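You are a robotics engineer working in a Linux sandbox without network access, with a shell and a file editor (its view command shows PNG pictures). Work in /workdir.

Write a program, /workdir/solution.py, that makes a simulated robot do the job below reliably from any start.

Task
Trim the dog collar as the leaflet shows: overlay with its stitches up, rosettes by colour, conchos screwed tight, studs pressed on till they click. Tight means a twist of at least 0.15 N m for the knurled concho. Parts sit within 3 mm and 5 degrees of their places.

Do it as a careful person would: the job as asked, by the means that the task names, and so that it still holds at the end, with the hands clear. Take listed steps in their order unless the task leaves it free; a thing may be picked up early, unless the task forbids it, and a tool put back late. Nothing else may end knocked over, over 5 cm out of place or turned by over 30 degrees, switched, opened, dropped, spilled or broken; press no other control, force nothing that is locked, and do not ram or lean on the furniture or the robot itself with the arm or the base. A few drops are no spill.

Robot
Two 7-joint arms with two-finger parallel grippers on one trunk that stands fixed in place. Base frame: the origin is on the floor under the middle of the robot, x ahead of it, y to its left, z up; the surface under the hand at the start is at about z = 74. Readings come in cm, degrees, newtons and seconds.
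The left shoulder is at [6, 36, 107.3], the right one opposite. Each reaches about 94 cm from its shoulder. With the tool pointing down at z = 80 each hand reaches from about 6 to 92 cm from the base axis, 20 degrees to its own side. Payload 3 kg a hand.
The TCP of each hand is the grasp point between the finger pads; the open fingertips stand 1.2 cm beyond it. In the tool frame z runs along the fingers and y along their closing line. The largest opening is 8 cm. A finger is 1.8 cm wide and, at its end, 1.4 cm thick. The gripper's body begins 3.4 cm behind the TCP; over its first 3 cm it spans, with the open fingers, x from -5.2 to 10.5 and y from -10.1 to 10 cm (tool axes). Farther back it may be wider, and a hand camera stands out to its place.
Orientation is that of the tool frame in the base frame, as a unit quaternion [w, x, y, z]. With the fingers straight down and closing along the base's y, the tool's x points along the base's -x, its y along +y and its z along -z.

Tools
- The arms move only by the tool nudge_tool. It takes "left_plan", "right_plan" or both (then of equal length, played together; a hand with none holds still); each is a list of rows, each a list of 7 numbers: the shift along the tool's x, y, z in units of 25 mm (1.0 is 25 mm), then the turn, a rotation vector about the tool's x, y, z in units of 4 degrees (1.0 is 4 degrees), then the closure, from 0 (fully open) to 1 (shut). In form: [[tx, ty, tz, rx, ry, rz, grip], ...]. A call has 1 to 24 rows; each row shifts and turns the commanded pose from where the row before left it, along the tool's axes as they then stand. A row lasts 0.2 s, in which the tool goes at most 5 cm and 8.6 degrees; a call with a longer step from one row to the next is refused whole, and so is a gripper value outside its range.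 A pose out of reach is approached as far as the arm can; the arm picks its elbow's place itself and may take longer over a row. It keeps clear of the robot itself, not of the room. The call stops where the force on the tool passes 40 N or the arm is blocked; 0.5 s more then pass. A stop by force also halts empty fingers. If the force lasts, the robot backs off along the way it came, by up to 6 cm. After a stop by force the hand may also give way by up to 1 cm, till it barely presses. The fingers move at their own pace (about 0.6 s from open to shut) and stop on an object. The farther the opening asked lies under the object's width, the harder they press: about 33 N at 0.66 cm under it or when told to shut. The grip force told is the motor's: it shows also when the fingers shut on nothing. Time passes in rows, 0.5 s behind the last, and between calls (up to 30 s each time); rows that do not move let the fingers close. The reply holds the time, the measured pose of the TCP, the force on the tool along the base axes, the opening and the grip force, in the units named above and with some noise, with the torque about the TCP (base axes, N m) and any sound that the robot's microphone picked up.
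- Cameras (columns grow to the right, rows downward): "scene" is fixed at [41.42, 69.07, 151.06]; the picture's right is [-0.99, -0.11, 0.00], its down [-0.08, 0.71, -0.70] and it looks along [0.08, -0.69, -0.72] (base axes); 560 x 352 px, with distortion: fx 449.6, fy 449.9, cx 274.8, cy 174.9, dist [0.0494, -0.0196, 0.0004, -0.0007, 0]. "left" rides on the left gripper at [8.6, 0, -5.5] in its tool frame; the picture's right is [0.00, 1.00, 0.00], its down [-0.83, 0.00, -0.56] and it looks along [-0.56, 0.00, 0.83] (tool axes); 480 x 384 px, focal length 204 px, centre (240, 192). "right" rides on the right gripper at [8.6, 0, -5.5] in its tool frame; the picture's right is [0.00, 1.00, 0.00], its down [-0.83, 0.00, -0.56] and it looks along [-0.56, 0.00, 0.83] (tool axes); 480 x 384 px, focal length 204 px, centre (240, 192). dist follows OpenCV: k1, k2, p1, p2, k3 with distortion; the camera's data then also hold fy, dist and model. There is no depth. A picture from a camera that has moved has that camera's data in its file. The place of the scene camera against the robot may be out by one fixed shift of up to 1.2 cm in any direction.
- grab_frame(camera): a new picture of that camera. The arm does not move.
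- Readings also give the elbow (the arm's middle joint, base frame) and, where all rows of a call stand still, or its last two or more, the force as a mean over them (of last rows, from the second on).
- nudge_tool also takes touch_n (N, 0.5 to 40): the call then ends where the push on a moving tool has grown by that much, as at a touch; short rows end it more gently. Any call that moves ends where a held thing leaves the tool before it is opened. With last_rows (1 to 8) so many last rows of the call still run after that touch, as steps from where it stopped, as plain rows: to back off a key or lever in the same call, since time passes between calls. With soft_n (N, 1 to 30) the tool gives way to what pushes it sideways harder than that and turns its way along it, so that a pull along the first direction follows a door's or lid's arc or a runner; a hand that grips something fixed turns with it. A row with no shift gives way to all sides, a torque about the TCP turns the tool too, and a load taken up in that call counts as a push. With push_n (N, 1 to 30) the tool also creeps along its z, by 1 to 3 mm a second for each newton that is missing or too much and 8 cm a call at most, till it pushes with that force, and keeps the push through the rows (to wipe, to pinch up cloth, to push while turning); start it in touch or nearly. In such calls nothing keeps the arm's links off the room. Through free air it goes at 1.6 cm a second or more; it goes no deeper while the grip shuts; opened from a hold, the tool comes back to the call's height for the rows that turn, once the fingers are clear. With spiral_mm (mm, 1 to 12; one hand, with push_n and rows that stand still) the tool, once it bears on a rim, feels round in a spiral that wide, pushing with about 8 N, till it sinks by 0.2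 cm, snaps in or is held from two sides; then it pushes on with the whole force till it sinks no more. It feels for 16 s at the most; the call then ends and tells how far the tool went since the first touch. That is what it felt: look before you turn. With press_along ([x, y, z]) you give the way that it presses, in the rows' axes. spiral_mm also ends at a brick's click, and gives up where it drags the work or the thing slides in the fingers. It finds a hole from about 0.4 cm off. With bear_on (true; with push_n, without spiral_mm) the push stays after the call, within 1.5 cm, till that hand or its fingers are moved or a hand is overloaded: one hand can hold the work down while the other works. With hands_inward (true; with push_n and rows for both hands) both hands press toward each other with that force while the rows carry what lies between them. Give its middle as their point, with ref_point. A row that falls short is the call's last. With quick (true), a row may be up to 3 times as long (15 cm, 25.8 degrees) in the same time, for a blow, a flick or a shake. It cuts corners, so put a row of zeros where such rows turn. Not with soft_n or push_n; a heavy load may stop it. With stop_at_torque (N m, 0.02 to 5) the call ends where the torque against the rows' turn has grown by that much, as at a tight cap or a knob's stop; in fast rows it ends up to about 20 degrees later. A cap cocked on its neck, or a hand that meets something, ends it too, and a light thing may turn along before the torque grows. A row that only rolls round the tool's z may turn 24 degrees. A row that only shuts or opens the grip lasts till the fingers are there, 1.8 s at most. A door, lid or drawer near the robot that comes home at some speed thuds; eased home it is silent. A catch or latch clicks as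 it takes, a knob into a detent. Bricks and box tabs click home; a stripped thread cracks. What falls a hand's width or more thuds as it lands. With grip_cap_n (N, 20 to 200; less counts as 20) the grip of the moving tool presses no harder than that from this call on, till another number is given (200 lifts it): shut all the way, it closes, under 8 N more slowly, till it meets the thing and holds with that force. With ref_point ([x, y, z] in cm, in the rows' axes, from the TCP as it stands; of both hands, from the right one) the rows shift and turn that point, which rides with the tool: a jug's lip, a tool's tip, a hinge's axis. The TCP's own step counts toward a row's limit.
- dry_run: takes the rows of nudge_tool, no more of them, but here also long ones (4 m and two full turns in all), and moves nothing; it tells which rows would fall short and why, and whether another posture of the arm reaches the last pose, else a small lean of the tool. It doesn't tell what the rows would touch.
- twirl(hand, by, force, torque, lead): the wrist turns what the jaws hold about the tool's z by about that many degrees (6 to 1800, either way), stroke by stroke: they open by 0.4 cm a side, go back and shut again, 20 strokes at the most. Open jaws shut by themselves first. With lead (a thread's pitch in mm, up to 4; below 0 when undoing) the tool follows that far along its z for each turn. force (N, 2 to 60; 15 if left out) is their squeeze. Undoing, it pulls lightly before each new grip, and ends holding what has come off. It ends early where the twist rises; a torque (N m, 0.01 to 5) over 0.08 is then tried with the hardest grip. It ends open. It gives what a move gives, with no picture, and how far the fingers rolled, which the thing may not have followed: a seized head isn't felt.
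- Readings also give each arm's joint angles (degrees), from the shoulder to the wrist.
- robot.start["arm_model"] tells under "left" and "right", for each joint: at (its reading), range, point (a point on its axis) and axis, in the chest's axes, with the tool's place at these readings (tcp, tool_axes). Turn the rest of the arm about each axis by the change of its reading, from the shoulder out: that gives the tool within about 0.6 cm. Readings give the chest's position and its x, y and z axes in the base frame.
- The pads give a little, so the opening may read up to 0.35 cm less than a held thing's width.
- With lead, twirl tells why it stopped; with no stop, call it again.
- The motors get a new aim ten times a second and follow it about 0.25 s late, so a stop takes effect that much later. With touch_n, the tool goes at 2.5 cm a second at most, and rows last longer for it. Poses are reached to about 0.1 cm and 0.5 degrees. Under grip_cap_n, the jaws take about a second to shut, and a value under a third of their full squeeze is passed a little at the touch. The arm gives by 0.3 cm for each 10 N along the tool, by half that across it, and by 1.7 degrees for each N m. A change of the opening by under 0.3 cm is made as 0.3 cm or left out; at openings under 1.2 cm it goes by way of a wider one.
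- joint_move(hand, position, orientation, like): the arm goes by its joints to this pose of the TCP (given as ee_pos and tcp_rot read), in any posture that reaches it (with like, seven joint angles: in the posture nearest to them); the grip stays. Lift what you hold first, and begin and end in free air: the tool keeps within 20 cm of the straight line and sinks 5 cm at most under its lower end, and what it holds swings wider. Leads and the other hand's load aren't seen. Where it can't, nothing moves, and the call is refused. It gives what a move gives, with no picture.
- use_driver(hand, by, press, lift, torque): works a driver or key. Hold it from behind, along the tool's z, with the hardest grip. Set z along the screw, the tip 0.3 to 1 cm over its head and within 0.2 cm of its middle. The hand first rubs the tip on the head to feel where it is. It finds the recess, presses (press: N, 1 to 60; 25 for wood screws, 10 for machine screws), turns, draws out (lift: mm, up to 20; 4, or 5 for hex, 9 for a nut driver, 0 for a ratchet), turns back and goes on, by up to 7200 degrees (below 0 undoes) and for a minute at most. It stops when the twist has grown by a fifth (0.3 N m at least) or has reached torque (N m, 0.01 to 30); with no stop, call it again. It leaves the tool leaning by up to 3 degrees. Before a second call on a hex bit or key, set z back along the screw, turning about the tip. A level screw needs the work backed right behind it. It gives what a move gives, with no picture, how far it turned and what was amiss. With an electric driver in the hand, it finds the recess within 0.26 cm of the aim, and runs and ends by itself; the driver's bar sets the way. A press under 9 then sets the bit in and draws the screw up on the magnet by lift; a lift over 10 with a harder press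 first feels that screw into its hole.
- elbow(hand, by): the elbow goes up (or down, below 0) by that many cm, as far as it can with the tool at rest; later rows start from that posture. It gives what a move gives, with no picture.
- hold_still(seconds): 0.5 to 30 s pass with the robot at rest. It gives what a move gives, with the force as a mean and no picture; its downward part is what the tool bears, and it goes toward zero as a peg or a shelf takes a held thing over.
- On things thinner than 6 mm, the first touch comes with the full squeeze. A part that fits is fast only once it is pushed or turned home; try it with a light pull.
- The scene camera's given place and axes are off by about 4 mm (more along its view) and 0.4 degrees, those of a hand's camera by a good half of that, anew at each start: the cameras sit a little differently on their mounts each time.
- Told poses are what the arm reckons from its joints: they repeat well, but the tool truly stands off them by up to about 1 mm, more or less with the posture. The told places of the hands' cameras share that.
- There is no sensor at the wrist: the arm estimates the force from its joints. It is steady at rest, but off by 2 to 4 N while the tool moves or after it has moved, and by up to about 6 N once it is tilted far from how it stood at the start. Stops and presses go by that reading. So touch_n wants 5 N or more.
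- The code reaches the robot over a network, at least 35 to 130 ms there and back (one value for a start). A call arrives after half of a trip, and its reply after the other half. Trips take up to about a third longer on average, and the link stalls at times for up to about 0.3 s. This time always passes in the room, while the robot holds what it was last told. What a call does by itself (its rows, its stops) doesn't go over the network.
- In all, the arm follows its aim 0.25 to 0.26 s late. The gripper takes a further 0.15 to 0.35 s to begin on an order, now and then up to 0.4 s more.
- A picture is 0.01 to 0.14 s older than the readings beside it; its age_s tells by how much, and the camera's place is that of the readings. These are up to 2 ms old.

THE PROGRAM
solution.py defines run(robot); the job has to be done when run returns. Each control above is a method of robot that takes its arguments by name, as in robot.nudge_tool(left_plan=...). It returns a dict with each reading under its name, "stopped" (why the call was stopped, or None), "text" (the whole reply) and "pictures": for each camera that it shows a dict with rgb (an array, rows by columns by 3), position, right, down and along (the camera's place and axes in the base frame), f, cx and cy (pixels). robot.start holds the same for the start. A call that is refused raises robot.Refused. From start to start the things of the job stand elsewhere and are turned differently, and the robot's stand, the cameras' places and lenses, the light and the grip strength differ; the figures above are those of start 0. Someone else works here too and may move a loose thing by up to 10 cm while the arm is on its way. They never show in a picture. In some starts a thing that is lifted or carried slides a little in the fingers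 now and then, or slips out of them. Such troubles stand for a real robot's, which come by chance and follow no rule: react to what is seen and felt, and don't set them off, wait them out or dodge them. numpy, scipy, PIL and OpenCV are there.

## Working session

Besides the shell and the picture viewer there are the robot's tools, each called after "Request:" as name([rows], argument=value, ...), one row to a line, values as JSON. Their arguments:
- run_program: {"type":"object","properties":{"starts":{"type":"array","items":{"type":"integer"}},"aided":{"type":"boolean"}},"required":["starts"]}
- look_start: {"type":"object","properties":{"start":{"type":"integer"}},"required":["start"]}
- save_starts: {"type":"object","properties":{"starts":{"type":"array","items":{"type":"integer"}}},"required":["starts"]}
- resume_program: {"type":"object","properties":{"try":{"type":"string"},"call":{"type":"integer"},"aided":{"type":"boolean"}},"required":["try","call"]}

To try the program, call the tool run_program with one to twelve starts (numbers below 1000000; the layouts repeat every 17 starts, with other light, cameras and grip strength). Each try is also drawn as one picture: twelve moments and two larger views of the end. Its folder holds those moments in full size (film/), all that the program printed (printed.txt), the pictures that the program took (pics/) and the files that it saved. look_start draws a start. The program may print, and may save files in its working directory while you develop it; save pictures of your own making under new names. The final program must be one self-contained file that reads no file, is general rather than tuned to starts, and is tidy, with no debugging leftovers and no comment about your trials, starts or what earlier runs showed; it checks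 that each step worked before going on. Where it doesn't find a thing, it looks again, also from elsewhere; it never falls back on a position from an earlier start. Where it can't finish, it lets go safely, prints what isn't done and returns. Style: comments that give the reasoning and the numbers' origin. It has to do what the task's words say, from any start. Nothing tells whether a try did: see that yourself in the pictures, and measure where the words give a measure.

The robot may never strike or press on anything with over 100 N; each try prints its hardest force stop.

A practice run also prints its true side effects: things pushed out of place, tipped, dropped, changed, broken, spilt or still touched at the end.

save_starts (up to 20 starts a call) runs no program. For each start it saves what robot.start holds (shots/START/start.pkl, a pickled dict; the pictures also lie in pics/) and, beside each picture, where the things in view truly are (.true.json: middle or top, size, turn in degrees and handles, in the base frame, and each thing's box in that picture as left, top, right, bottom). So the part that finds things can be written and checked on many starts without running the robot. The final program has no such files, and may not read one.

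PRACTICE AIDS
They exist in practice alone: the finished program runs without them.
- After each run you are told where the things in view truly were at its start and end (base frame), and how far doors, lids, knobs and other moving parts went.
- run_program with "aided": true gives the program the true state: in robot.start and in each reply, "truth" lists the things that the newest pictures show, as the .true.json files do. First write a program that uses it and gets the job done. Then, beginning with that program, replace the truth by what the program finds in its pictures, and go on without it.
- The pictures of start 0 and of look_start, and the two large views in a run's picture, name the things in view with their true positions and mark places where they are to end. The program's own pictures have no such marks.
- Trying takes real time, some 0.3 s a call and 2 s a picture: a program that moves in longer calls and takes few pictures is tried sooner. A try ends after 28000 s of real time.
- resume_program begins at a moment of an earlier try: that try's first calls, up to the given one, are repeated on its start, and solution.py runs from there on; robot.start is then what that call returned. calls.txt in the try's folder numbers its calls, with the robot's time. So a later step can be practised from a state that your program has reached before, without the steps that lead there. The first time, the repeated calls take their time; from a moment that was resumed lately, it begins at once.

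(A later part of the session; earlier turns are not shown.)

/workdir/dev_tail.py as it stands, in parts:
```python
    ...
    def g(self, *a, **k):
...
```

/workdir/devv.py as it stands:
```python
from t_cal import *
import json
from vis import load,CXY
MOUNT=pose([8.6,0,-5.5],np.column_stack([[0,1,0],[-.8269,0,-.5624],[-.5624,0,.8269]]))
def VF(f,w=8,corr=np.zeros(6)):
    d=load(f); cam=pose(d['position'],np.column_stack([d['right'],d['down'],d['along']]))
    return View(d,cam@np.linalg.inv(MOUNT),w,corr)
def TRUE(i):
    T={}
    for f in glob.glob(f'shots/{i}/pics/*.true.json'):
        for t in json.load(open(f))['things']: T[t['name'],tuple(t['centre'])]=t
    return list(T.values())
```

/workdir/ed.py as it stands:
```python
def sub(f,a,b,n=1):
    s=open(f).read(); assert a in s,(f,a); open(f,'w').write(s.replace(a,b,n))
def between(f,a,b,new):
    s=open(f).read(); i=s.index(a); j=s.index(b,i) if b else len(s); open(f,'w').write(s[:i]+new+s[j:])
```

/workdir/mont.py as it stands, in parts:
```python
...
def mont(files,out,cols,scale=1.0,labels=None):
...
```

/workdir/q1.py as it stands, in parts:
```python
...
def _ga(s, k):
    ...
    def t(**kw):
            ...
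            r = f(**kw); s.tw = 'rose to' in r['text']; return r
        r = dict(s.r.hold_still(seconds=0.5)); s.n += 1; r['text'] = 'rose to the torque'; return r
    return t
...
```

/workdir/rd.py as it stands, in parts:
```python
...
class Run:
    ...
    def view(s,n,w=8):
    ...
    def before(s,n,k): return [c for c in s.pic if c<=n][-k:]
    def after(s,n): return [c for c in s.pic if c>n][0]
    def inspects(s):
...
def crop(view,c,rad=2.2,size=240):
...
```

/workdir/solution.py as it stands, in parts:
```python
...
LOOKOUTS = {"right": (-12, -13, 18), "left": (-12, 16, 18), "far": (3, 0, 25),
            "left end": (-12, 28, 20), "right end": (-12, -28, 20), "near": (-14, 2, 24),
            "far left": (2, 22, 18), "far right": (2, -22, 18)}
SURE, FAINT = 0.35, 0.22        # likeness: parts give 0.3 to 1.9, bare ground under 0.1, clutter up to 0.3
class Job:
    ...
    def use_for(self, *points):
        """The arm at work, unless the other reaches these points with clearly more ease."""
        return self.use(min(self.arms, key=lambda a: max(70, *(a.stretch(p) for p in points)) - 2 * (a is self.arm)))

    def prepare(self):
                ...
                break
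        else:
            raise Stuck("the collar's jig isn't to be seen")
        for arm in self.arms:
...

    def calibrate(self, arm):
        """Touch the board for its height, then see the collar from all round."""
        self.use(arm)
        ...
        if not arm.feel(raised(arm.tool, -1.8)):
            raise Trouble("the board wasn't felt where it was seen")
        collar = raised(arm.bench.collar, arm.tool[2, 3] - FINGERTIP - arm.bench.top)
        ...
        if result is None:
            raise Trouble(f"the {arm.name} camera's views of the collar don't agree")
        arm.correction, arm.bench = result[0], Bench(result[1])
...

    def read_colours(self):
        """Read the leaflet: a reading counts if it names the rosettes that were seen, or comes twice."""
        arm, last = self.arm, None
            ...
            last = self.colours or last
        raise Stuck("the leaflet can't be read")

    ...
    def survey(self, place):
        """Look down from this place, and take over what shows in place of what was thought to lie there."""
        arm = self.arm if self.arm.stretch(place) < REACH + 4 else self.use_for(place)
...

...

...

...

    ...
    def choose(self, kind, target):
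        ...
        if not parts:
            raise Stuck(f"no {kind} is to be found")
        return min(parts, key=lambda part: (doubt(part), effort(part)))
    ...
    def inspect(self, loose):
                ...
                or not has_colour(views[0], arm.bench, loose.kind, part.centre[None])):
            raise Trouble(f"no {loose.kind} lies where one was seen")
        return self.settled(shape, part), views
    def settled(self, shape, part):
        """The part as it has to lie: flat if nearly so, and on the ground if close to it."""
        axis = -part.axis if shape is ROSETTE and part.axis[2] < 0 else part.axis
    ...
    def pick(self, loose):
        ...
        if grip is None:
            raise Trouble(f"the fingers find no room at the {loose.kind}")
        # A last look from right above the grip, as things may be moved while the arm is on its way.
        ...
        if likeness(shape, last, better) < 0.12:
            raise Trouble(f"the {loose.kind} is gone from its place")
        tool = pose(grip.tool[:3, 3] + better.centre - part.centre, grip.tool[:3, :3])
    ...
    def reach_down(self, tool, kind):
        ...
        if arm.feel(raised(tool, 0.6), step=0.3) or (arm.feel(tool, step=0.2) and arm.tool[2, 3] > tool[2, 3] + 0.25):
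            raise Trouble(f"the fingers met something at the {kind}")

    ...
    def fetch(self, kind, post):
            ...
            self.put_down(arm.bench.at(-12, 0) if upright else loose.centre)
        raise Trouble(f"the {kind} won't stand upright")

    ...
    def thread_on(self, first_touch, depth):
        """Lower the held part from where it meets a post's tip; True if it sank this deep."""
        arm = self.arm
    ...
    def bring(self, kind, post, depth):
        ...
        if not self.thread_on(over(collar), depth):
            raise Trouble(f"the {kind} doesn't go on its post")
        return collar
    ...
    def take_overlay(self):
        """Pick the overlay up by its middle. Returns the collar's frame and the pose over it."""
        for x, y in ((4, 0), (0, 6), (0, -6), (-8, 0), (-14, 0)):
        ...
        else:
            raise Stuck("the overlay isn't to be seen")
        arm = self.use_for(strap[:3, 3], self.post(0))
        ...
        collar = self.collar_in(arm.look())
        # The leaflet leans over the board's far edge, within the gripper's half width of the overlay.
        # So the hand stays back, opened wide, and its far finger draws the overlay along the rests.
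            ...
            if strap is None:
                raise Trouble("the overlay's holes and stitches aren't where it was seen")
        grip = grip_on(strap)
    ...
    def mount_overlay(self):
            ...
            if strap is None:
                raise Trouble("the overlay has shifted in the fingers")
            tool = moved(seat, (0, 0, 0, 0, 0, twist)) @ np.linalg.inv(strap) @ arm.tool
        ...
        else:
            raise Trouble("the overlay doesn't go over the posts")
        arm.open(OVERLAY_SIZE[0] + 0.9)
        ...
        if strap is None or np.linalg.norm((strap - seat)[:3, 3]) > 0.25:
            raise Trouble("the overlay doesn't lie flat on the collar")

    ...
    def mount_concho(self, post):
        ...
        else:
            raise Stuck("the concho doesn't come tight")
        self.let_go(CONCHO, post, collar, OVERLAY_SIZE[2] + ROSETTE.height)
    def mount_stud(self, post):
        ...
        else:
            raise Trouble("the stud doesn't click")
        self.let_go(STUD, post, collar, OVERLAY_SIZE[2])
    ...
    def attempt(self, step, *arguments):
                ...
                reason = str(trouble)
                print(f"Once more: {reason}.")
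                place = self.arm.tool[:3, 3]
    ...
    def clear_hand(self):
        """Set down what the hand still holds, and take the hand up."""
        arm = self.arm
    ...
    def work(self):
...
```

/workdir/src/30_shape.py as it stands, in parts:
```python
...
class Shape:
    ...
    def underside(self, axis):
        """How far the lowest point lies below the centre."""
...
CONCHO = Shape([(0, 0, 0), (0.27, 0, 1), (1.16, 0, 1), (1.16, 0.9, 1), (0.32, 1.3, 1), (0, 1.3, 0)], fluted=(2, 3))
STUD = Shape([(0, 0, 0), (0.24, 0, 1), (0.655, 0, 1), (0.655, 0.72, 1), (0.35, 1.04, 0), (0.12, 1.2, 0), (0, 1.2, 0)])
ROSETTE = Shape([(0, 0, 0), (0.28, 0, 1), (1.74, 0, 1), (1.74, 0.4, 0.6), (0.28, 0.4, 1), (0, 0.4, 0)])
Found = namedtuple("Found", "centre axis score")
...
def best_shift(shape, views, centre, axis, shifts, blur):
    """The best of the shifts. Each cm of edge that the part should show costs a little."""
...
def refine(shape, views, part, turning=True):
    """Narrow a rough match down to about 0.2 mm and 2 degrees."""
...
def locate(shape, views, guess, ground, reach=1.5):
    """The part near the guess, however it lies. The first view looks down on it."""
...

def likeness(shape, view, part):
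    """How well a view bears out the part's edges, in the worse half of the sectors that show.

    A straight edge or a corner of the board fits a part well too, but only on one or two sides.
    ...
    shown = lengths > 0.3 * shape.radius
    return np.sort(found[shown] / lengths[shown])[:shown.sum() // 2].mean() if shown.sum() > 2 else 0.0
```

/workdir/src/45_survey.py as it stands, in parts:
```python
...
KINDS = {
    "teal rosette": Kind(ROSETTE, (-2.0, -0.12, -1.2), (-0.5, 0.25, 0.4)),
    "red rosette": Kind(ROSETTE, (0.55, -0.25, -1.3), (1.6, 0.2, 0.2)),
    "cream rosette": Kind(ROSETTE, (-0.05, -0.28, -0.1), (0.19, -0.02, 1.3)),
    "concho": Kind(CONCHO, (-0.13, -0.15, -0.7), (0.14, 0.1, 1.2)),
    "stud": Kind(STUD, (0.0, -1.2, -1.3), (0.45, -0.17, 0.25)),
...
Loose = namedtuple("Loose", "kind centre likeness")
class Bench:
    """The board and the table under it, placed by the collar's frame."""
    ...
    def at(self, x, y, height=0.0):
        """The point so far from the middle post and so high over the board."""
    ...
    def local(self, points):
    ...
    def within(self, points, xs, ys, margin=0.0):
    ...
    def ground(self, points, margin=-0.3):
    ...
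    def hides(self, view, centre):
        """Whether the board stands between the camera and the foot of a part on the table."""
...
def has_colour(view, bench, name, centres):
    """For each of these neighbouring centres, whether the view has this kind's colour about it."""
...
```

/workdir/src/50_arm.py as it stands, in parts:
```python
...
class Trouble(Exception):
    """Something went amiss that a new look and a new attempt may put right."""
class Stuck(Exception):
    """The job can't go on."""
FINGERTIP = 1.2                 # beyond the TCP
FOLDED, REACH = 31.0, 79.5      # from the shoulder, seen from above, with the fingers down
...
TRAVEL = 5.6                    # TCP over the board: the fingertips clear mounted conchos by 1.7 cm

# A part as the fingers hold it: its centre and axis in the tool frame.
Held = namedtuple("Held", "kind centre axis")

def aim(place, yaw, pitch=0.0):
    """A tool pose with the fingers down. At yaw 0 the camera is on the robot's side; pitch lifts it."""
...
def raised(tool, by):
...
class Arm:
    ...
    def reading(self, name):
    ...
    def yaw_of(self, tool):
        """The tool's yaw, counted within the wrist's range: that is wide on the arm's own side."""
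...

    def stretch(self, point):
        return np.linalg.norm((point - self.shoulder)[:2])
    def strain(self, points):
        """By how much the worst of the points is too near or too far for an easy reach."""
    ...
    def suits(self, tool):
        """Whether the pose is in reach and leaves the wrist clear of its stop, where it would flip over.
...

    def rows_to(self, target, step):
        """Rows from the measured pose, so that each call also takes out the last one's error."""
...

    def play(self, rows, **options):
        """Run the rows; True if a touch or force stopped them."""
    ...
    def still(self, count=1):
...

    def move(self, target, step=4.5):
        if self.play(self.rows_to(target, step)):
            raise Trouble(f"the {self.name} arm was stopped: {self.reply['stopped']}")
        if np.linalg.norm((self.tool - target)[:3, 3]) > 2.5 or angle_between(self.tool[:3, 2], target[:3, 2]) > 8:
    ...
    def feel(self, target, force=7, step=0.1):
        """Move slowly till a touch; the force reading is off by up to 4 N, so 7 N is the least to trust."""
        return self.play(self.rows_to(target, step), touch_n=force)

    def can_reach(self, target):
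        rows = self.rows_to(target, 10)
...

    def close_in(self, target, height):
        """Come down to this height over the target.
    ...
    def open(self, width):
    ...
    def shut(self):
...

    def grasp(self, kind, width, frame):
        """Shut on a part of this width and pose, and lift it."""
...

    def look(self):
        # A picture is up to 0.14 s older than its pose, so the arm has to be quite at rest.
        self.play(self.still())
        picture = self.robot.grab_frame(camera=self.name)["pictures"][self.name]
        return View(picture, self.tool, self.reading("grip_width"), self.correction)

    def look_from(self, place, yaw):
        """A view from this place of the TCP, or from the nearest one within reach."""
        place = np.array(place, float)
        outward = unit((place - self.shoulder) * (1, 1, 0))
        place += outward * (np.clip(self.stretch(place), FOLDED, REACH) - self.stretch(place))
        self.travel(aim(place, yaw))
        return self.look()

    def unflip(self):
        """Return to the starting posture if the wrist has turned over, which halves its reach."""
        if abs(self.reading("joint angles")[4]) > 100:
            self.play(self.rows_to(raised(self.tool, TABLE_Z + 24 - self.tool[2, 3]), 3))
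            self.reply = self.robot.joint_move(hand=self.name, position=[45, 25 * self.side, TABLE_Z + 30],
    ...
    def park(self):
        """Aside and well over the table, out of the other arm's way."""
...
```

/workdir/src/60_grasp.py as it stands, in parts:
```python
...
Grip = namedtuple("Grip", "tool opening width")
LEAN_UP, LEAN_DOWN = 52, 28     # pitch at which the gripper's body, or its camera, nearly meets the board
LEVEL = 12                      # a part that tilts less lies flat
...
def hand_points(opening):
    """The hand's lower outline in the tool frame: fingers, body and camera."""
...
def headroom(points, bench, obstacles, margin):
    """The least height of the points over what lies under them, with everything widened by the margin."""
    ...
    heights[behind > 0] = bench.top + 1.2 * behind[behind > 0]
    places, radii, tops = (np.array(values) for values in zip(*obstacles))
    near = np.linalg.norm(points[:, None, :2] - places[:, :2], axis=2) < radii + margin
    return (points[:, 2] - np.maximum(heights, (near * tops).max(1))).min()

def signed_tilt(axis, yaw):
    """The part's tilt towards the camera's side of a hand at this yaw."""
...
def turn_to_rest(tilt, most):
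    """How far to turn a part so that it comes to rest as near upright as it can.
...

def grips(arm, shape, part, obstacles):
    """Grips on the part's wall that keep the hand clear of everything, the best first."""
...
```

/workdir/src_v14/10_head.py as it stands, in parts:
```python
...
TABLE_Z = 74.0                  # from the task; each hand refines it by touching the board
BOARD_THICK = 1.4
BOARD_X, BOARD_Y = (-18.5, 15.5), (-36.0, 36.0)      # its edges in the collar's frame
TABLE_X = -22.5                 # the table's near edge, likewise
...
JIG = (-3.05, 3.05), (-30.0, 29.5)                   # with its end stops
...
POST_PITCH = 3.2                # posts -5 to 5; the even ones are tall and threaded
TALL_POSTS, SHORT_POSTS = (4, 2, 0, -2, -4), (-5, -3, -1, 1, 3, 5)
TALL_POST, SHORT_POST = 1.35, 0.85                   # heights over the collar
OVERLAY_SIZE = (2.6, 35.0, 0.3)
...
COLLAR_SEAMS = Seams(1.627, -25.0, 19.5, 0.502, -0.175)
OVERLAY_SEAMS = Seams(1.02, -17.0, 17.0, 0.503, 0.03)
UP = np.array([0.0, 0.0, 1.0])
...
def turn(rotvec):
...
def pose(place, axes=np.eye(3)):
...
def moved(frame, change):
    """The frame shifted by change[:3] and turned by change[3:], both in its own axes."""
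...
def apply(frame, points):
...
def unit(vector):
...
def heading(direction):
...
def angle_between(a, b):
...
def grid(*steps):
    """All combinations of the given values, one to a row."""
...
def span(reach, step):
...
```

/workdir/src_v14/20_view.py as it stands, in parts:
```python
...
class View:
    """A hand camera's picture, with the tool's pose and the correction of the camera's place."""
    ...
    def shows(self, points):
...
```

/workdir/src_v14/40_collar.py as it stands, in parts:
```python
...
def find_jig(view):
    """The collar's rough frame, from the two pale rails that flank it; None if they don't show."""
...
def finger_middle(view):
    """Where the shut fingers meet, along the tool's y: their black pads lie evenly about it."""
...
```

```bash
cd /workdir && python3 - <<'E'
from ed import *
f='src/50_arm.py'
between(f,'    def rows_to(self','    def play(self','''    def rows(self, start, end, step, swing=8):
        """Rows from one pose to another, each at most so many cm and degrees long."""
        start, end = (frame @ pose((0, -self.middle, 0)) for frame in (start, end))
        shift = end[:3, 3] - start[:3, 3]
        rotvec = Rotation.from_matrix(start[:3, :3].T @ end[:3, :3]).as_rotvec(degrees=True)
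        count = int(max(np.linalg.norm(shift) / step, np.linalg.norm(rotvec) / swing)) + 1
        return [[*map(float, shift @ start[:3, :3] @ turn(rotvec * k / count) / count / 2.5),
                 *map(float, rotvec / count / 4), self.closure] for k in range(count)]

''')
sub(f,'''    def move(self, target, step=4.5):
        if self.play(self.rows_to(target, step)):''','''    def move(self, target, step=4.5):
        """Rows start from the measured pose, so that each move also takes out the last one's error."""
        if self.play(self.rows(self.tool, target, step)):''')
sub(f,'self.play(self.rows_to(target, step), touch_n=force)','self.play(self.rows(self.tool, target, step), touch_n=force)')
between(f,'    def can_reach(self','    def close_in(self','''    def route(self, target):
        """Poses that lead up, across and down, so that the hand passes over everything on the board."""
        start = self.tool
        height = (self.bench.top if self.bench else TABLE_Z + BOARD_THICK) + TRAVEL
        if max(angle_between(frame[:3, 2], -UP) for frame in (start, target)) > 10:
            height += 2.5                             # a leaning hand's body hangs lower than its fingers
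        first, last = (raised(frame, max(height - frame[2, 3], 0)) for frame in (start, target))
        yaws = self.yaw_of(start), self.yaw_of(target)
        poses = [first] if first[2, 3] > start[2, 3] + 0.5 else []
        if abs(yaws[1] - yaws[0]) > 140:              # the short way round may be past the wrist's stop
            poses.append(aim((first + last)[:3, 3] / 2, np.mean(yaws)))
        return poses + ([last, target] if last[2, 3] > target[2, 3] + 0.1 else [target])

    def can_reach(self, target):
        if not self.suits(target):
            return False
        poses = [self.tool] + self.route(target)
        rows = [row for start, end in zip(poses, poses[1:]) for row in self.rows(start, end, 30, 45)]
        return f"{self.name} hand would fall short" not in self.robot.dry_run(**{f"{self.name}_plan": rows})

    def travel(self, target):
        for stop in self.route(target):
            self.move(stop, 2.5 if self.held else 4.5)          # a part that slips out shouldn't be flung far

''')
sub(f,'self.play(self.rows_to(raised(self.tool, TABLE_Z + 24 - self.tool[2, 3]), 3))','self.play(self.rows(self.tool, raised(self.tool, TABLE_Z + 24 - self.tool[2, 3]), 3))')
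between(f,'    def grasp(self','    def look(self','''    def grasp(self, kind, width, centre, axis):
        """Shut on a part that is this wide between the fingers, and lift it."""
        self.shut()
        self.held_width = self.reading("grip_width")
        if not -0.45 < self.held_width - width < 0.2:           # the pads give by up to 0.35
            raise Trouble(f"the fingers didn't get the {kind} by its sides")
        # Closing centres the part between the fingers and squares it to them.
        centre, axis = apply(np.linalg.inv(self.tool), centre), axis @ self.tool[:3, :3]
        square = (0, 1, 0) if abs(axis[1]) > 0.7 else (1, 0, 1)
        self.held = Held(kind, centre * (1, 0, 1), unit(axis * square), self.tool)
        self.move(raised(self.tool, 1.5), step=0.8)

''')
sub(f,'''# A part as the fingers hold it: its centre and axis in the tool frame.
Held = namedtuple("Held", "kind centre axis")''','''# A part as the fingers hold it: its centre and axis in the tool frame, and the pose it was taken in.
Held = namedtuple("Held", "kind centre axis origin")''')

f='src/60_grasp.py'
between(f,'def grips(',None,'''def approaches(arm, shape, axis):
    """Ways to grip a part that lies so, as (cost, yaw, pitch, width). The cost is in degrees of tilt left."""
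    usual, tilt = arm.usual_yaw(), angle_between(axis, UP)
    if tilt <= LEVEL:                                 # a rosette should keep its petals square to the collar
        askew = 0.5 if shape is ROSETTE else 0.05
        return [(askew * abs(off), usual + off, 0, 2 * shape.radius) for off in span(150, 15)]
    inverted = tilt >= 180 - LEVEL
    # The fingers close across the axis; a few degrees off, they turn the part as they shut.
    yaws = ([(usual + off, 0) for off in span(150, 15)] if inverted else
            [(heading(axis) + half + off, 0.7 * abs(off)) for half in span(360, 180) for off in span(14, 7)])
    options = []
    for (yaw, cost), pitch in product(yaws, range(-LEAN_DOWN, LEAN_UP + 1, 4)):
        lean = 180 if inverted else signed_tilt(axis, yaw)
        most = LEAN_UP - pitch if lean > 0 else LEAN_DOWN + pitch
        done = turn_to_rest(abs(lean), most)
        cost += abs(lean) - done + 0.3 * max(done - most + 25, 0) + 0.3 * abs(pitch) + 0.05 * abs(yaw - usual)
        options.append((cost, yaw, pitch, 2 * shape.radius))
    if abs(tilt - 90) < LEVEL:                        # hemmed in at its sides, it is taken by its ends
        options += [(200, heading(axis) + quarter, 0, shape.height) for quarter in (-270, -90, 90, 270)]
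    return options


def grips(arm, shape, part, obstacles):
    """Grips that keep the hand clear of everything, the best first."""
    options = [o for o in approaches(arm, shape, part.axis) if -190 < o[1] * arm.side < 65]       # the wrist's range
    # Depth is from the TCP to the wall's middle. A part that stands flat needs the fingertips to end
    # over its base; a tilted one is held the safer the nearer it is to the pads' middle.
    depths = (0.85, 0.92, 1.0, 1.07) if angle_between(part.axis, UP) <= LEVEL else (0.3, 0.5, 0.7, 0.85, 1.0, 1.07)
    # Tight spots call for less play, smaller margins, and a grip off the fingers' middle.
    fits = [(toll + 40 * abs(aside) + 25 * depth, play, margin, gap, pose((aside, 0, -depth)))
            for toll, play, margin, gap in ((0, 1.0, 0.6, 0.13), (6, 0.8, 0.3, 0.13), (20, 0.6, 0.12, 0.06))
            for aside in (0, 0.25, -0.25, 0.45, -0.45) for depth in depths]
    obstacles = [o for o in obstacles if 0.5 < np.linalg.norm((o.place - part.centre)[:2]) < 16]  # not what it sits on
    waist, done = part.centre + shape.waist * part.axis, set()
    for option, (_, play, margin, gap, offset) in sorted(product(options, fits), key=lambda c: c[0][0] + c[1][0]):
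        _, yaw, pitch, width = option
        if option not in done:
            tool = aim(waist, yaw, pitch) @ offset
            if not arm.suits(tool):
                done.add(option)
            elif headroom(apply(tool, hand_points(width + play)), arm.bench, obstacles, margin) > gap:
                done.add(option)
                yield Grip(tool, width + play, width)
''')
sub(f,'''    places, radii, tops = (np.array(values) for values in zip(*obstacles))
    near = np.linalg.norm(points[:, None, :2] - places[:, :2], axis=2) < radii + margin
    return (points[:, 2] - np.maximum(heights, (near * tops).max(1))).min()''','''    for place, radius, top in obstacles:
        near = np.hypot(*(points - place)[:, :2].T) < radius + margin
        heights[near] = np.maximum(heights[near], top)
    return (points[:, 2] - heights).min()''')
f='src/50_arm.py'
sub(f,'''    def stretch(self, point):''','''    def usual_yaw(self, strap=None):
        """The yaw at which the fingers close across the collar, with the camera on the arm's own side."""
        return heading((self.bench.collar if strap is None else strap)[:3, 0]) - 90 * self.side

    def stretch(self, point):''')
E
grep -n "90 \* arm.side\|rows_to" src/*.py
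```

```text
src/70_job.py:52:        arm.travel(aim(spot + TRAVEL * UP, -90 * arm.side))
src/70_job.py:54:        arm.move(aim(spot + (FINGERTIP + 0.8) * UP, -90 * arm.side), step=2)
src/70_job.py:60:        views = [arm.look_from(bench.at(0, 0, TRAVEL), yaw - 90 * arm.side)]
src/70_job.py:263:            return aim(self.post(post, tip, collar), heading(collar[:3, 0]) - 90 * arm.side) @ pose(-arm.held.centre)
src/70_job.py:305:        hover = aim(bench.at(0, 0, TRAVEL), heading(bench.collar[:3, 0]) - 90 * arm.side)
src/70_job.py:314:            return aim(apply(frame, (-back, 0, FINGERTIP - OVERLAY_SIZE[2] - 0.15)), heading(frame[:3, 0]) - 90 * arm.side)
```

```bash
cd /workdir && python3 - <<'E'
from rd import *
ims=[]
for r in ['014_start5','014_start102','014_start104','014_start114']:
    R=Run(r); row=[]
    for i in R.inspects():
        sh=KINDS[i['kind']].shape; ns=R.before(i['n'],2)+[R.after(i['n'])]; vs=[R.view(n,w) for n,w in zip(ns,(8,8,2*sh.radius+1))]
        ax=turn(i['hd']*UP)@turn((0,i['tilt'],0))@UP
        p=refine(sh,vs,Found(i['found'],ax,0),False); l=likeness(sh,vs[2],p); h=vs[0].bench.hides(vs[2],p.centre)
        row.append('%s%.2f%s'%(i['kind'][0],l,'H' if h else ''))
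        if l<0.25 and not h: ims.append(crop(vs[2],p.centre)); print(r,i['n'],i['kind'],l)
    print(r,*row)
mont(ims,'view/a.png',6,1.0)
E
```

```text
014_start5 t0.88 r1.01 c0.83 r0.79 t0.93 c0.72 c0.54 c0.65 c0.72 c0.13H c0.73 c0.42 c0.70 c0.44 c0.59 s1.31 s1.26 s1.13 s1.32 s1.37 s-0.03H s-0.01H s-0.06H s-0.01H s-0.02H s-0.04H s0.01H s-0.02H
014_start102 t0.91 r1.13 c0.91 r0.84 t0.96 c0.63 c0.28 c0.46 c0.55 c0.68 c0.32 c0.69
014_start104 281 concho 0.1083161015551505
014_start104 381 concho 0.09909587503788916
014_start104 431 concho 0.18903060627215895
014_start104 t0.86 r0.95 c1.05 r0.69 t0.99 c0.11 c0.26 c0.45 c0.10 c0.27 c0.19 s1.26 s0.87 s1.40 s0.77 s0.90 s0.63 s0.64
014_start114 622 concho -0.0061715124429725515
014_start114 t0.70 r1.03 c0.99 r0.73 t0.81 c0.72 c0.76 c0.63 c0.68 c-0.01 c0.62 c0.58
```

View /workdir/view/a.png

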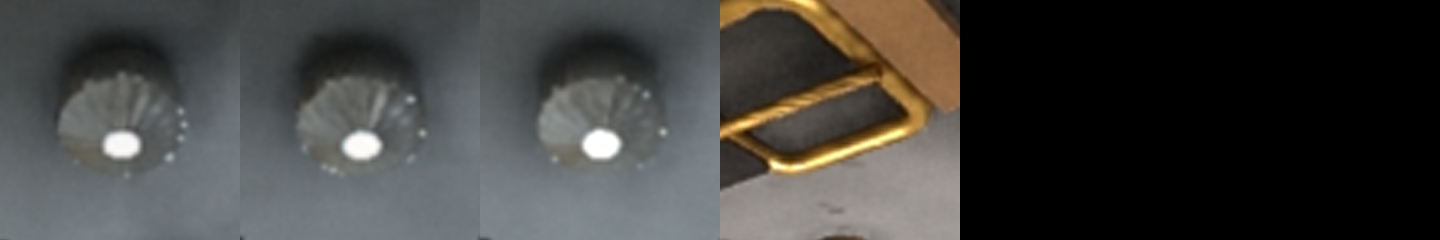

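```bash
cd /workdir && python3 - <<'E'
from ed import *
f='src/30_shape.py'
sub(f,'''def likeness(shape, view, part):
    """How well a view bears out the part's edges, in the worse half of the sectors that show.
''','''def likeness(shape, view, part, share=0.5):
    """How well a view bears out the part's edges, in the worse share of the sectors that show.
''')
sub(f,'[:shown.sum() // 2].mean()','[:int(share * shown.sum())].mean()')
f='src/50_arm.py'
between(f,'    def look(self','    def unflip(','''    def look(self):
        # A picture is up to 0.14 s older than its pose, so the arm has to be quite at rest.
        self.play(self.still())
        picture = self.robot.grab_frame(camera=self.name)["pictures"][self.name]
        return View(picture, self.tool, self.reading("grip_width"), self.correction)

    def look_from(self, place, yaw, pitch=0.0):
        """A view past the open fingers from this place of the TCP, or from the nearest one within reach."""
        outward = unit((place - self.shoulder) * (1, 1, 0))
        excess = self.stretch(place) - np.clip(self.stretch(place), FOLDED, REACH)
        self.travel(aim(place - excess * outward, yaw, pitch))
        self.closure = 0.0
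        return self.look()

''')
E
cat > src/70_job.py <<'E'
# ---------------------------------------------------------------- handling the loose parts
# Where to look for parts from: the TCP in the collar's frame and its height over the board.
LOOKOUTS = {"right": (-12, -13, 18), "left": (-12, 16, 18), "far": (3, 0, 25),
            "left end": (-12, 28, 20), "right end": (-12, -28, 20), "near": (-14, 2, 24),
            "far left": (2, 22, 18), "far right": (2, -22, 18)}
SURE, FAINT = 0.35, 0.22        # likeness: parts give 0.3 to 1.9, bare ground under 0.1, clutter up to 0.3


def count_near(places, point):
    return sum(np.linalg.norm((place - point)[:2]) < 1.5 for place in places)


class Handler:
    """Knows what lies where, and gets a wanted part upright into a hand. One arm works at a time."""

    def __init__(self, robot):
        self.robot = robot
        self.arms = [Arm(robot, "left"), Arm(robot, "right")]
        self.arm = None             # the one at work; the other waits aside
        self.loose = []             # parts seen lying about
        self.fixed = []             # obstacles that are not to be taken: mounted parts and pegs
        self.tried = []             # places where a part was to be taken
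        self.mistaken = []          # places where a close look found none

    def use(self, arm):
        for other in self.arms:
            if other is not arm and self.arm in (None, other):
                other.park()
        self.arm = arm
        return arm

    def use_for(self, *points):
        """The arm at work, unless the other reaches these points with clearly more ease."""
        return self.use(min(self.arms, key=lambda arm: arm.strain(points) - 2 * (arm is self.arm)))

    def post(self, number, height=0.0, collar=None):
        return apply(self.arm.bench.collar if collar is None else collar, (0, number * POST_PITCH, height))

    # ------------------------------------------------------------ knowing what lies where
    def survey(self, place):
        """Look down from this place, and take over what shows in place of what was thought to lie there."""
        arm = self.arm if self.arm.stretch(place) < REACH + 4 else self.use_for(place)
        view, bench, seen = arm.look_from(place, 0), arm.bench, []

        def apart(part, place, radius):
            return np.linalg.norm((part.centre - place)[:2]) > max(KINDS[part.kind].shape.radius, radius) + 0.4

        def rank(part):                               # a rosette's peg looks like a stud, but not the other way round
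            return part.likeness + 2 * (KINDS[part.kind].shape is ROSETTE and part.likeness > 0.45)

        for part in sorted(spot(view, bench), key=rank, reverse=True):
            # The jig's posts, eyelets and buckle pass for parts, so there it takes more, and the ends are left out.
            on_jig = bench.within(part.centre, *JIG, 0.5)
            room = ((-5, 5), (-17.5, 17.5)) if on_jig else ((TABLE_X, BOARD_X[1]), BOARD_Y)
            enough = FAINT if not on_jig else 0.6 if part.kind == "stud" else SURE
            if (part.likeness > enough and bench.within(part.centre, *room)
                    and all(apart(part, o.place, o.radius) for o in self.fixed)
                    and all(apart(part, p.centre, KINDS[p.kind].shape.radius) for p in seen)):
                seen.append(part)
        around = grid((-2, 2), (-2, 2), [0])
        self.loose = seen + [old for old in self.loose if all(apart(old, new.centre, 1.1) for new in seen) and not
                             (view.shows(old.centre + around).all() and unit(old.centre - view.eye)[2] < -0.7)]

    def obstacles(self):
        parts = [Obstacle(p.centre, KINDS[p.kind].shape.radius + 0.2, p.centre[2] + 1.0) for p in self.loose
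                 if p.likeness > SURE or p.likeness > FAINT and self.arm.bench.local(p.centre)[0] < 0]
        posts = [Obstacle(self.post(n), 0.3, self.post(n, SHORT_POST if n % 2 else TALL_POST)[2]) for n in range(-5, 6)]
        return parts + posts + self.fixed

    def free_spots(self, near):
        """Places on the board's open near half, well away from its edges and from all parts, the best first."""
        arm, obstacles = self.arm, self.obstacles()

        def cost(spot):
            room = min(np.linalg.norm((spot - o.place)[:2]) - o.radius for o in obstacles)
            return np.linalg.norm((spot - near)[:2]) + 20 * max(5 - room, 0) + 10 * arm.strain([spot])

        return sorted((arm.bench.at(x, y) for x, y in grid(np.arange(-13.5, -7, 1.5), span(30, 1.5))), key=cost)

    def choose(self, kind, target):
        """The part of this kind to take next: an easy one first, and looking about unless one is sure."""
        def sure(part):
            return part.kind == kind and part.likeness > SURE and not count_near(self.mistaken, part.centre)

        def effort(part):
            awkward = not self.arm.bench.within(part.centre, BOARD_X, BOARD_Y, -1)
            failures = count_near(self.tried, part.centre) // 2 + count_near(self.mistaken, part.centre)
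            return (np.linalg.norm(part.centre - target) + 40 * awkward + 100 * failures
                    + 1000 * max(SURE - part.likeness, 0) + 50 * (part.likeness < SURE))

        first = {ROSETTE: "far", CONCHO: "left", STUD: "right"}[KINDS[kind].shape]
        for lookout in sorted(LOOKOUTS, key=lambda name: name != first):
            if any(map(sure, self.loose)):
                break
            self.survey(self.arm.bench.at(*LOOKOUTS[lookout]))
        parts = [part for part in self.loose if part.kind == kind]
        if not parts:
            raise Trouble(f"no {kind} is to be found")
        return min(parts, key=effort)

    def inspect(self, loose):
        """Look at the part from close by; its pose, and the views."""
        arm, bench, shape = self.arm, self.arm.bench, KINDS[loose.kind].shape
        self.loose = [part for part in self.loose if part is not loose]
        self.tried.append(loose.centre)
        x, y, _ = bench.local(loose.centre)

        def look(dx, dy, swing):                      # beyond x = 11 the gripper's body would near the leaflet
            place = bench.at(min(x + dx, 11), y + dy * arm.side, TRAVEL)
            return arm.look_from(place, arm.usual_yaw() + swing * arm.side)

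        # The camera stands 8.6 out from the fingers: the first view is nearly from above.
        views = [look(0, -6.5, 0), look(-4, -2, 0), look(4, -2, 0)]
        part = locate(shape, views, loose.centre, bench.ground)
        if abs(self.settled(shape, part).axis[2]) < 1 or part.axis[2] < 0 and shape is not ROSETTE:
            # Which end is which, and how far it tilts, shows only from all round.
            more = [look(0, 0, swing) for swing in (-85, 85, 150)]
            views += [view for view in more if not bench.hides(view, part.centre)]
            part = locate(shape, views, loose.centre, bench.ground)
        if (sorted(likeness(shape, view, part) for view in views)[-2] < FAINT
                or not any(has_colour(view, bench, loose.kind, part.centre[None])[0] for view in views)):
            self.mistaken.append(loose.centre)
            raise Trouble(f"no {loose.kind} lies where one was seen")
        return self.settled(shape, part), views

    def settled(self, shape, part):
        """The part as it has to lie: flat if nearly so, and on the ground if close to it."""
        axis = -part.axis if shape is ROSETTE and part.axis[2] < 0 else part.axis
        if abs(axis[2]) > np.cos(np.radians(LEVEL)):
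            axis = UP * np.sign(axis[2])
            resting = self.arm.bench.ground(part.centre, 0) + shape.height / 2
            if abs(part.centre[2] - resting) < 0.3:
                return Found(np.append(part.centre[:2], resting), axis, part.score)
        return Found(part.centre, axis, part.score)

    # ------------------------------------------------------------ picking up and putting down
    def pick(self, loose):
        arm, shape = self.arm, KINDS[loose.kind].shape
        part, views = self.inspect(loose)
        grip = next((g for g in islice(grips(arm, shape, part, self.obstacles()), 40) if arm.can_reach(g.tool)), None)
        if grip is None:
            raise Trouble(f"the fingers find no room at the {loose.kind}")
        # A last look from right above the grip, as things may be moved while the arm is on its way.
        arm.travel(raised(grip.tool, 3.6))
        arm.open(grip.opening)
        last, better = arm.look(), part
        if not arm.bench.hides(last, part.centre):
            better = self.settled(shape, refine(shape, views + [last], part, turning=abs(part.axis[2]) < 1))
            if likeness(shape, last, better, share=1) < 0.15:
                raise Trouble(f"the {loose.kind} is gone from its place")
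        self.reach_down(pose(grip.tool[:3, 3] + better.centre - part.centre, grip.tool[:3, :3]), loose.kind)
        arm.grasp(loose.kind, grip.width, better.centre, better.axis)
        if shape is ROSETTE and better.centre[2] > arm.bench.top + 0.8 and not arm.bench.within(better.centre, *JIG):
            self.fixed.append(Obstacle(better.centre, 1.0, better.centre[2] + 0.6))       # the peg it lay on

    def reach_down(self, tool, kind):
        arm = self.arm
        arm.move(raised(tool, 2.2), step=2)
        if arm.feel(raised(tool, 0.6), step=0.3) or (arm.feel(tool, step=0.2) and arm.tool[2, 3] > tool[2, 3] + 0.25):
            raise Trouble(f"the fingers met something at the {kind}")

    def resting_poses(self, near):
        """Poses that set the held part on the board, those that leave it nearest to upright first.

        The hand always leans away from the robot, where the wrist has room to bend. So a part that
        tilts away from the camera is set down with its top towards the robot, right for the next grip.
        """
        arm, held = self.arm, self.arm.held
        shape = KINDS[held.kind].shape
        lean = 0 if held.axis[1] else np.degrees(np.arctan2(held.axis[0], -held.axis[2]))     # were the hand upright
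        lean += 360 * (lean < -140)
        now = np.degrees(np.arcsin(arm.tool[2, 0]))
        way, limit = (1, LEAN_UP) if lean > 0 else (-1, LEAN_DOWN)
        yaw = arm.yaw_of(arm.tool) if abs(lean) < LEVEL else arm.usual_yaw() + 90 * way * arm.side
        outline, obstacles = hand_points(arm.held_width + 1), self.obstacles()
        for most, spot in product(range(limit, -1, -4), self.free_spots(near)[:80]):
            tool = aim(spot, yaw, now + way * turn_to_rest(way * (lean - now), most - way * now))
            tool[:3, 3] += shape.underside(tool[:3, :3] @ held.axis) * UP - tool[:3, :3] @ held.centre
            tool = raised(tool, max(spot[2] - apply(tool, outline)[:, 2].min(), 0))     # a finger may land first
            if headroom(apply(tool, outline[outline[:, 2] < -3]), arm.bench, obstacles, 0.8) > 0.05 and arm.suits(tool):
                yield tool

    def put_down(self, near):
        arm, held = self.arm, self.arm.held
        if held.kind == "overlay":
            tool = held.origin
        else:
            tool = next(filter(arm.can_reach, islice(self.resting_poses(near), 40)), held.origin)
        arm.travel(raised(tool, 1.0))
        arm.feel(raised(tool, -0.6))
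        arm.open(arm.held_width + 0.9)
        if held.kind != "overlay":
            self.loose.append(Loose(held.kind, apply(arm.tool, held.centre), 2.0))
        arm.play(arm.still(3))
        arm.move(raised(arm.tool, 2.0), step=0.6)

    def fetch(self, kind, target):
        """Get an upright part of this kind into the hand of an arm that reaches the target."""
        for _ in range(6):
            loose = self.choose(kind, target)
            both = min(max(arm.stretch(loose.centre), arm.stretch(target)) for arm in self.arms) <= REACH
            arm = self.use_for(loose.centre, target) if both else self.use_for(loose.centre)
            self.pick(loose)
            # Held deeper than this, the fingertips would meet the collar before the part is on its post.
            ready = angle_between(arm.held.axis, -UP) < 3 and arm.held.centre[2] > 0.5
            if ready and arm.stretch(target) <= REACH + 1:
                return
            self.put_down(arm.bench.at(-11, 0) if ready else loose.centre)
        raise Trouble(f"the {kind} won't stand upright")

    def clear_hand(self):
        """Set down what the hand still holds, and take the hand up."""
        arm = self.arm
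        if arm.held:
            arm.move(raised(arm.tool, 1.5), step=0.8)
            self.put_down(arm.tool[:3, 3])
        arm.open(max(arm.reading("grip_width") + 0.6, 2))
        arm.move(raised(arm.tool, 2), step=1)
        arm.unflip()


E
cat > src/75_job.py <<'E'
# ---------------------------------------------------------------- the job
SEATS = {ROSETTE: OVERLAY_SIZE[2], CONCHO: OVERLAY_SIZE[2] + ROSETTE.height, STUD: OVERLAY_SIZE[2]}
# How far each drops over its post's tip: a rosette right down, the others till thread or catch begins.
DROPS = {ROSETTE: TALL_POST - OVERLAY_SIZE[2] - 0.1, CONCHO: 0.3, STUD: 0.4}
THREAD_TURN, THREAD_LEAD = 1440, 0.7          # degrees till a concho is home, and mm a turn


class Job(Handler):
    def __init__(self, robot):
        super().__init__(robot)
        self.colours = None
        self.collar = None          # its frame as last seen from the post in hand

    # ------------------------------------------------------------ getting ready
    def prepare(self):
        arm = self.use(self.arms[0])
        for place in ((48, 0, 102), (42, 8, 106), (56, -6, 106)):
            collar = find_jig(arm.look_from(np.array(place), 0))
            if collar is not None:
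                break
        else:
            raise Stuck("the collar's jig isn't to be seen")
        for arm in self.arms:
            arm.bench = Bench(collar)
        for arm, lookouts in zip(self.arms, (("far", "left"), ("right",))):
            self.use(arm)
            for name in lookouts:
                self.survey(arm.bench.at(*LOOKOUTS[name]))
            self.attempt(self.calibrate, arm)
        self.read_colours()

    def calibrate(self, arm):
        """Touch the board for its height, then see the collar from all round."""
        self.use(arm)
        spot, yaw = self.free_spots(arm.bench.at(-8, 0))[0], arm.usual_yaw()
        arm.travel(aim(spot + TRAVEL * UP, yaw))
        arm.shut()
        arm.move(aim(spot + (FINGERTIP + 0.8) * UP, yaw), step=2)
        if not arm.feel(raised(arm.tool, -1.8)):
            raise Trouble("the board wasn't felt where it was seen")
        bench = Bench(raised(arm.bench.collar, arm.tool[2, 3] - FINGERTIP - arm.bench.top))
        arm.travel(aim(bench.at(0, 0, TRAVEL), yaw))
        views = [arm.look()]
        # Turning shows where the camera sits on the hand; two heights show which way it looks.
        views += [arm.look_from(bench.at(0, y * arm.side, height), yaw + swing * arm.side) for y, height, swing in
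                  ((2, 8.5, 90), (2, 8.5, 45), (2, 8.5, 0), (2, 8.5, -45), (2, 8.5, -90), (6, TRAVEL, 0))]
        result = calibrate(views, bench.collar)
        if result is None:
            raise Trouble(f"the {arm.name} camera's views of the collar don't agree")
        arm.correction, arm.bench = result[0], Bench(result[1])
        arm.middle += finger_middle(views[0])

    def read_colours(self):
        """Read the leaflet: a reading counts if it names the rosettes that were seen, or comes twice."""
        arm, last = self.arm, None
        lying = sorted(part.kind for part in self.loose if KINDS[part.kind].shape is ROSETTE and part.likeness > SURE)
        for x, y, pitch in ((0, 0, -25), (2, -8, -20), (2, 8, -20), (-4, 0, -30), (0, -4, -35)):
            self.colours = read_leaflet(arm.look_from(arm.bench.at(x, y, 24), 0, pitch), arm.bench)
            if self.colours and (sorted(self.colours) == lying or self.colours == last):
                return
            last = self.colours or last
        raise Stuck("the leaflet can't be read")

    # ------------------------------------------------------------ over the posts
    def see_collar(self):
        """Measure the collar from where the hand is, so that the arm's errors there cancel."""
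        self.collar = track_seams(self.arm.look(), self.arm.bench.collar, COLLAR_SEAMS)
        if self.collar is None:
            raise Trouble("the collar's stitches aren't where they were")

    def thread_on(self, first_touch, depth):
        """Lower the held part from where it meets a post's tip; True if it sank this deep."""
        arm = self.arm
        arm.close_in(first_touch, 0.3)
        arm.feel(raised(first_touch, -depth - 0.15))
        if first_touch[2, 3] - arm.tool[2, 3] < depth - 0.13:
            arm.play(arm.still(3), push_n=8, spiral_mm=4)
        return first_touch[2, 3] - arm.tool[2, 3] > depth - 0.13

    def over(self, post, height):
        return aim(self.post(post, height, self.collar), self.arm.usual_yaw(self.collar))

    def gap_under(self, shape, post):
        """Rise and look how far the part stands over its seat, to about a mm; None if it isn't on the post."""
        arm = self.arm
        arm.move(raised(arm.tool, 1.5), step=0.8)
        arm.move(self.over(post, SEATS[shape] + shape.height + 3.6))
        view, centre = arm.look(), self.post(post, SEATS[shape] + shape.height / 2, self.collar)
        seen = best_shift(shape, [view], centre, UP, grid(span(0.12, 0.03), [0], span(0.9, 0.02)), 0.7)
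        return (seen.centre - centre)[2] if likeness(shape, view, seen) > 0.15 else None

    # ------------------------------------------------------------ the overlay
    def take_overlay(self):
        """Pick the overlay up by its middle."""
        for x, y in ((4, 0), (0, 6), (0, -6), (-8, 0), (-14, 0)):
            strap = find_overlay(self.arm.look_from(self.arm.bench.at(x, y, 25), 0), self.arm.bench)
            if strap is not None:
                break
        else:
            raise Trouble("the overlay isn't to be seen")
        arm = self.use_for(strap[:3, 3], self.post(0))
        bench = arm.bench
        arm.travel(aim(bench.at(0, 0, TRAVEL), arm.usual_yaw()))          # the overlay will hide the collar here
        self.see_collar()
        # The leaflet leans over the board's far edge, within the gripper's half width of the overlay.
        # So the hand stays back, opened wide, and its far finger draws the overlay along the rests.
        back = np.clip(bench.local(strap[:3, 3])[0] - 11.5, 0, 1.5)
        arm.open(OVERLAY_SIZE[0] + 1.0 + 2 * back)

        def grip_on(frame):
            return aim(apply(frame, (-back, 0, FINGERTIP - OVERLAY_SIZE[2] - 0.15)), arm.usual_yaw(frame))

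        for height in (5, 4):
            arm.travel(raised(grip_on(strap), height))
            strap = track_overlay(arm.look(), strap)
            if strap is None:
                raise Trouble("the overlay's holes and stitches aren't where it was seen")
        grip = grip_on(strap)
        grip[2, 3] = max(grip[2, 3], bench.top + FINGERTIP + 0.06)
        self.reach_down(grip, "overlay")
        arm.open(OVERLAY_SIZE[0] + 0.5)
        arm.grasp("overlay", OVERLAY_SIZE[0], strap[:3, 3], UP)

    def mount_overlay(self):
        self.take_overlay()
        arm, seat = self.arm, raised(self.collar, OVERLAY_SIZE[2])
        # A third of a degree uses up the holes' play at the outer posts, so the later tries feel for it.
        for twist in (0, 0, 0.3, -0.3):
            arm.travel(aim(arm.bench.at(0, 0, TRAVEL), arm.usual_yaw()))
            strap = track_overlay(arm.look(), pose(apply(arm.tool, arm.held.centre), seat[:3, :3]))
            if strap is None:
                raise Trouble("the overlay has shifted in the fingers")
            tool = moved(seat, (0, 0, 0, 0, 0, twist)) @ np.linalg.inv(strap) @ arm.tool
            if self.thread_on(raised(tool, TALL_POST), TALL_POST - 0.25):     # then the fingertips meet the collar
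                break
        else:
            raise Trouble("the overlay doesn't go over the posts")
        arm.open(OVERLAY_SIZE[0] + 0.9)
        arm.move(raised(arm.tool, 4.5), step=1.5)
        strap = track_seams(arm.look(), seat, OVERLAY_SEAMS)
        if strap is None or np.linalg.norm((strap - seat)[:3, 3]) > 0.25:
            raise Trouble("the overlay doesn't lie flat on the collar")

    # ------------------------------------------------------------ rosettes, conchos and studs
    def set_on(self, kind, post):
        """Fetch a part, drop it over its post and see that it sits there."""
        self.fetch(kind, self.post(post))
        arm, shape = self.arm, KINDS[kind].shape
        tip, offset = (SHORT_POST if post % 2 else TALL_POST) + shape.height / 2, pose(-arm.held.centre)
        self.collar = arm.bench.collar
        arm.travel(self.over(post, tip + 2.0) @ offset)
        self.see_collar()
        arm.clicked = False
        if not self.thread_on(self.over(post, tip) @ offset, DROPS[shape]):
            raise Trouble(f"the {kind} doesn't go on its post")
        arm.open(2 * shape.radius + 0.9)
        gap = self.gap_under(shape, post)
        if not arm.clicked and (gap is None or not -0.35 < gap < (0.3 if shape is ROSETTE else 0.6)):
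            raise Trouble(f"the {kind} doesn't sit on its post")
        centre = self.post(post, SEATS[shape] + shape.height / 2)
        self.fixed.append(Obstacle(centre, shape.radius, centre[2] + shape.height / 2))

    def tighten(self, post):
        """Screw a concho home. The fingertips stay 3 mm over the short posts, which their circle crosses."""
        arm, turned = self.use_for(self.post(post)), 0
        grip = self.over(post, SHORT_POST + FINGERTIP + 0.3 + THREAD_LEAD / 10 * THREAD_TURN / 360)
        arm.travel(raised(grip, 2.2))
        arm.open(2 * CONCHO.radius + 0.9)
        self.reach_down(grip, "concho")
        # A third over the 0.15 N m asked, as the wrist only estimates it; less if the pads slip before that.
        for torque in (0.2, 0.2, 0.2, 0.2, 0.17):
            arm.reply = self.robot.twirl(hand=arm.name, by=max(THREAD_TURN + 60 - turned, 90), force=15,
                                         torque=torque, lead=THREAD_LEAD)
            turned += arm.reply.get("fingers rolled", 0)
            if "rose to the torque" in arm.reply["text"]:
                break
        else:
            raise Trouble("the concho doesn't come tight")
        arm.open(2 * CONCHO.radius + 0.9)
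        # A concho that has caught askew binds early and high. Home, it stands 3 mm lower than loose.
        gap = self.gap_under(CONCHO, post)
        if gap is None or turned < THREAD_TURN - 90 and gap > 0.2:
            raise Trouble("the concho isn't down on its rosette")

    def press(self, post):
        """Press a stud home with the shut fingertips; a grip on its smooth wall can slip before the click."""
        if self.arm.clicked:
            return
        arm = self.use_for(self.post(post))
        top = self.over(post, SEATS[STUD] + STUD.height + FINGERTIP)
        arm.travel(raised(top, 2.4))
        arm.shut()
        arm.move(raised(top, 0.8), step=1)
        arm.feel(raised(top, -0.5))
        # The arm gives 0.3 cm for 10 N, so each row adds about 6 N. The studs click at about 20 N.
        for _ in range(8):
            if not arm.clicked and arm.reading("force")[2] < 30:
                arm.play([[0, 0, 0.08, 0, 0, 0, arm.closure]])
        arm.move(raised(top, 1.0), step=1)
        if not arm.clicked:
            raise Trouble("the stud doesn't click")

    # ------------------------------------------------------------ the whole
    def attempt(self, step, *arguments):
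        """Do a step; after a mishap clear the hand, look where things now lie, and do it again."""
        for repeat in range(10):
            try:
                if repeat:
                    place = self.arm.tool[:3, 3]
                    self.clear_hand()
                    self.survey(np.append(place[:2] - (3, 0), self.arm.bench.top + 19))
                return step(*arguments)
            except Trouble as trouble:
                reason = str(trouble)
                print(f"Once more: {reason}.")
        raise Stuck(reason)

    def lay_overlay(self):
        self.attempt(self.mount_overlay)

    def set_rosettes(self):
        for post, kind in zip(TALL_POSTS, self.colours):
            self.attempt(self.set_on, kind, post)

    def screw_conchos(self):
        for post in TALL_POSTS:
            self.attempt(self.set_on, "concho", post)
            self.attempt(self.tighten, post)

    def press_studs(self):
        for post in SHORT_POSTS:
            self.attempt(self.set_on, "stud", post)
            self.attempt(self.press, post)

    def withdraw(self):
        """Leave nothing in the hand, and the hand clear of the work."""
        try:
            if self.arm.held:
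                self.clear_hand()
            self.arm.park()
        except (Trouble, self.robot.Refused) as trouble:
            print(f"The hand couldn't be taken clear: {trouble}.")


E
cat > src/80_run.py <<'E'
def run(robot):
    job = Job(robot)
    stages = [("reading the leaflet", job.prepare), ("the overlay", job.lay_overlay), ("the rosettes", job.set_rosettes),
              ("the conchos", job.screw_conchos), ("the studs", job.press_studs)]
    try:
        while stages:
            stages[0][1]()
            stages.pop(0)
        print("The collar is trimmed.")
    except (Stuck, Trouble, robot.Refused) as reason:
        print(f"Not finished: {', '.join(name for name, _ in stages)}. The reason: {reason}.")
    job.withdraw()
E
grep -n "TALL_POSTS" src/*.py; sed -n 1,200p runs/014_start104/log.txt | grep " sat " | cut -c1-60 | head -20
```

```text
src/10_head.py:29:TALL_POSTS, SHORT_POSTS = (4, 2, 0, -2, -4), (-5, -3, -1, 1, 3, 5)
src/40_collar.py:26:    for post in TALL_POSTS:
src/75_job.py:222:        for post, kind in zip(TALL_POSTS, self.colours):
src/75_job.py:226:        for post in TALL_POSTS:
#142 t156 43:15 r sat 4 [ 0.09  0.   -0.08] 0.57 collar [ 0.
#175 t196 43:58 l sat 2 [-0.12  0.   -0.1 ] 0.42 collar [ 0.
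#208 t232 44:37 r sat 0 [ 0.03  0.   -0.14] 0.69 collar [ 0.
#239 t260 45:14 r sat -2 [-0.12  0.    0.  ] 0.50 collar [ 0
#272 t296 46:05 l sat -4 [-0.03  0.   -0.02] 0.61 collar [-0
#307 t435 51:33 r sat -4 [-0.06  0.    0.1 ] 0.67 collar [-0
#339 t468 52:28 r sat -2 [-0.06  0.    0.32] 0.22 collar [ 0
#370 t500 53:28 r sat 0 [-0.03  0.    0.32] 0.28 collar [-0.
#425 t556 54:41 r sat 2 [0.   0.   0.36] 0.30 collar [-0.01 
#456 t583 55:29 r sat 4 [0.03 0.   0.42] 0.28 collar [-0.   
#490 t617 56:30 r sat 5 [0.  0.  0.1] 0.63 collar [ 0.05 -0.
#524 t648 57:33 r sat 3 [0.06 0.   0.1 ] 0.90 collar [ 0.02 
#558 t681 58:29 r sat 1 [0.   0.   0.08] 0.76 collar [ 0.03 
#592 t711 59:18 r sat -1 [ 0.03  0.   -0.02] 0.88 collar [0.
#627 t743 00:13 r sat -3 [0. 0. 0.] 0.91 collar [0.01 0.07 0
```

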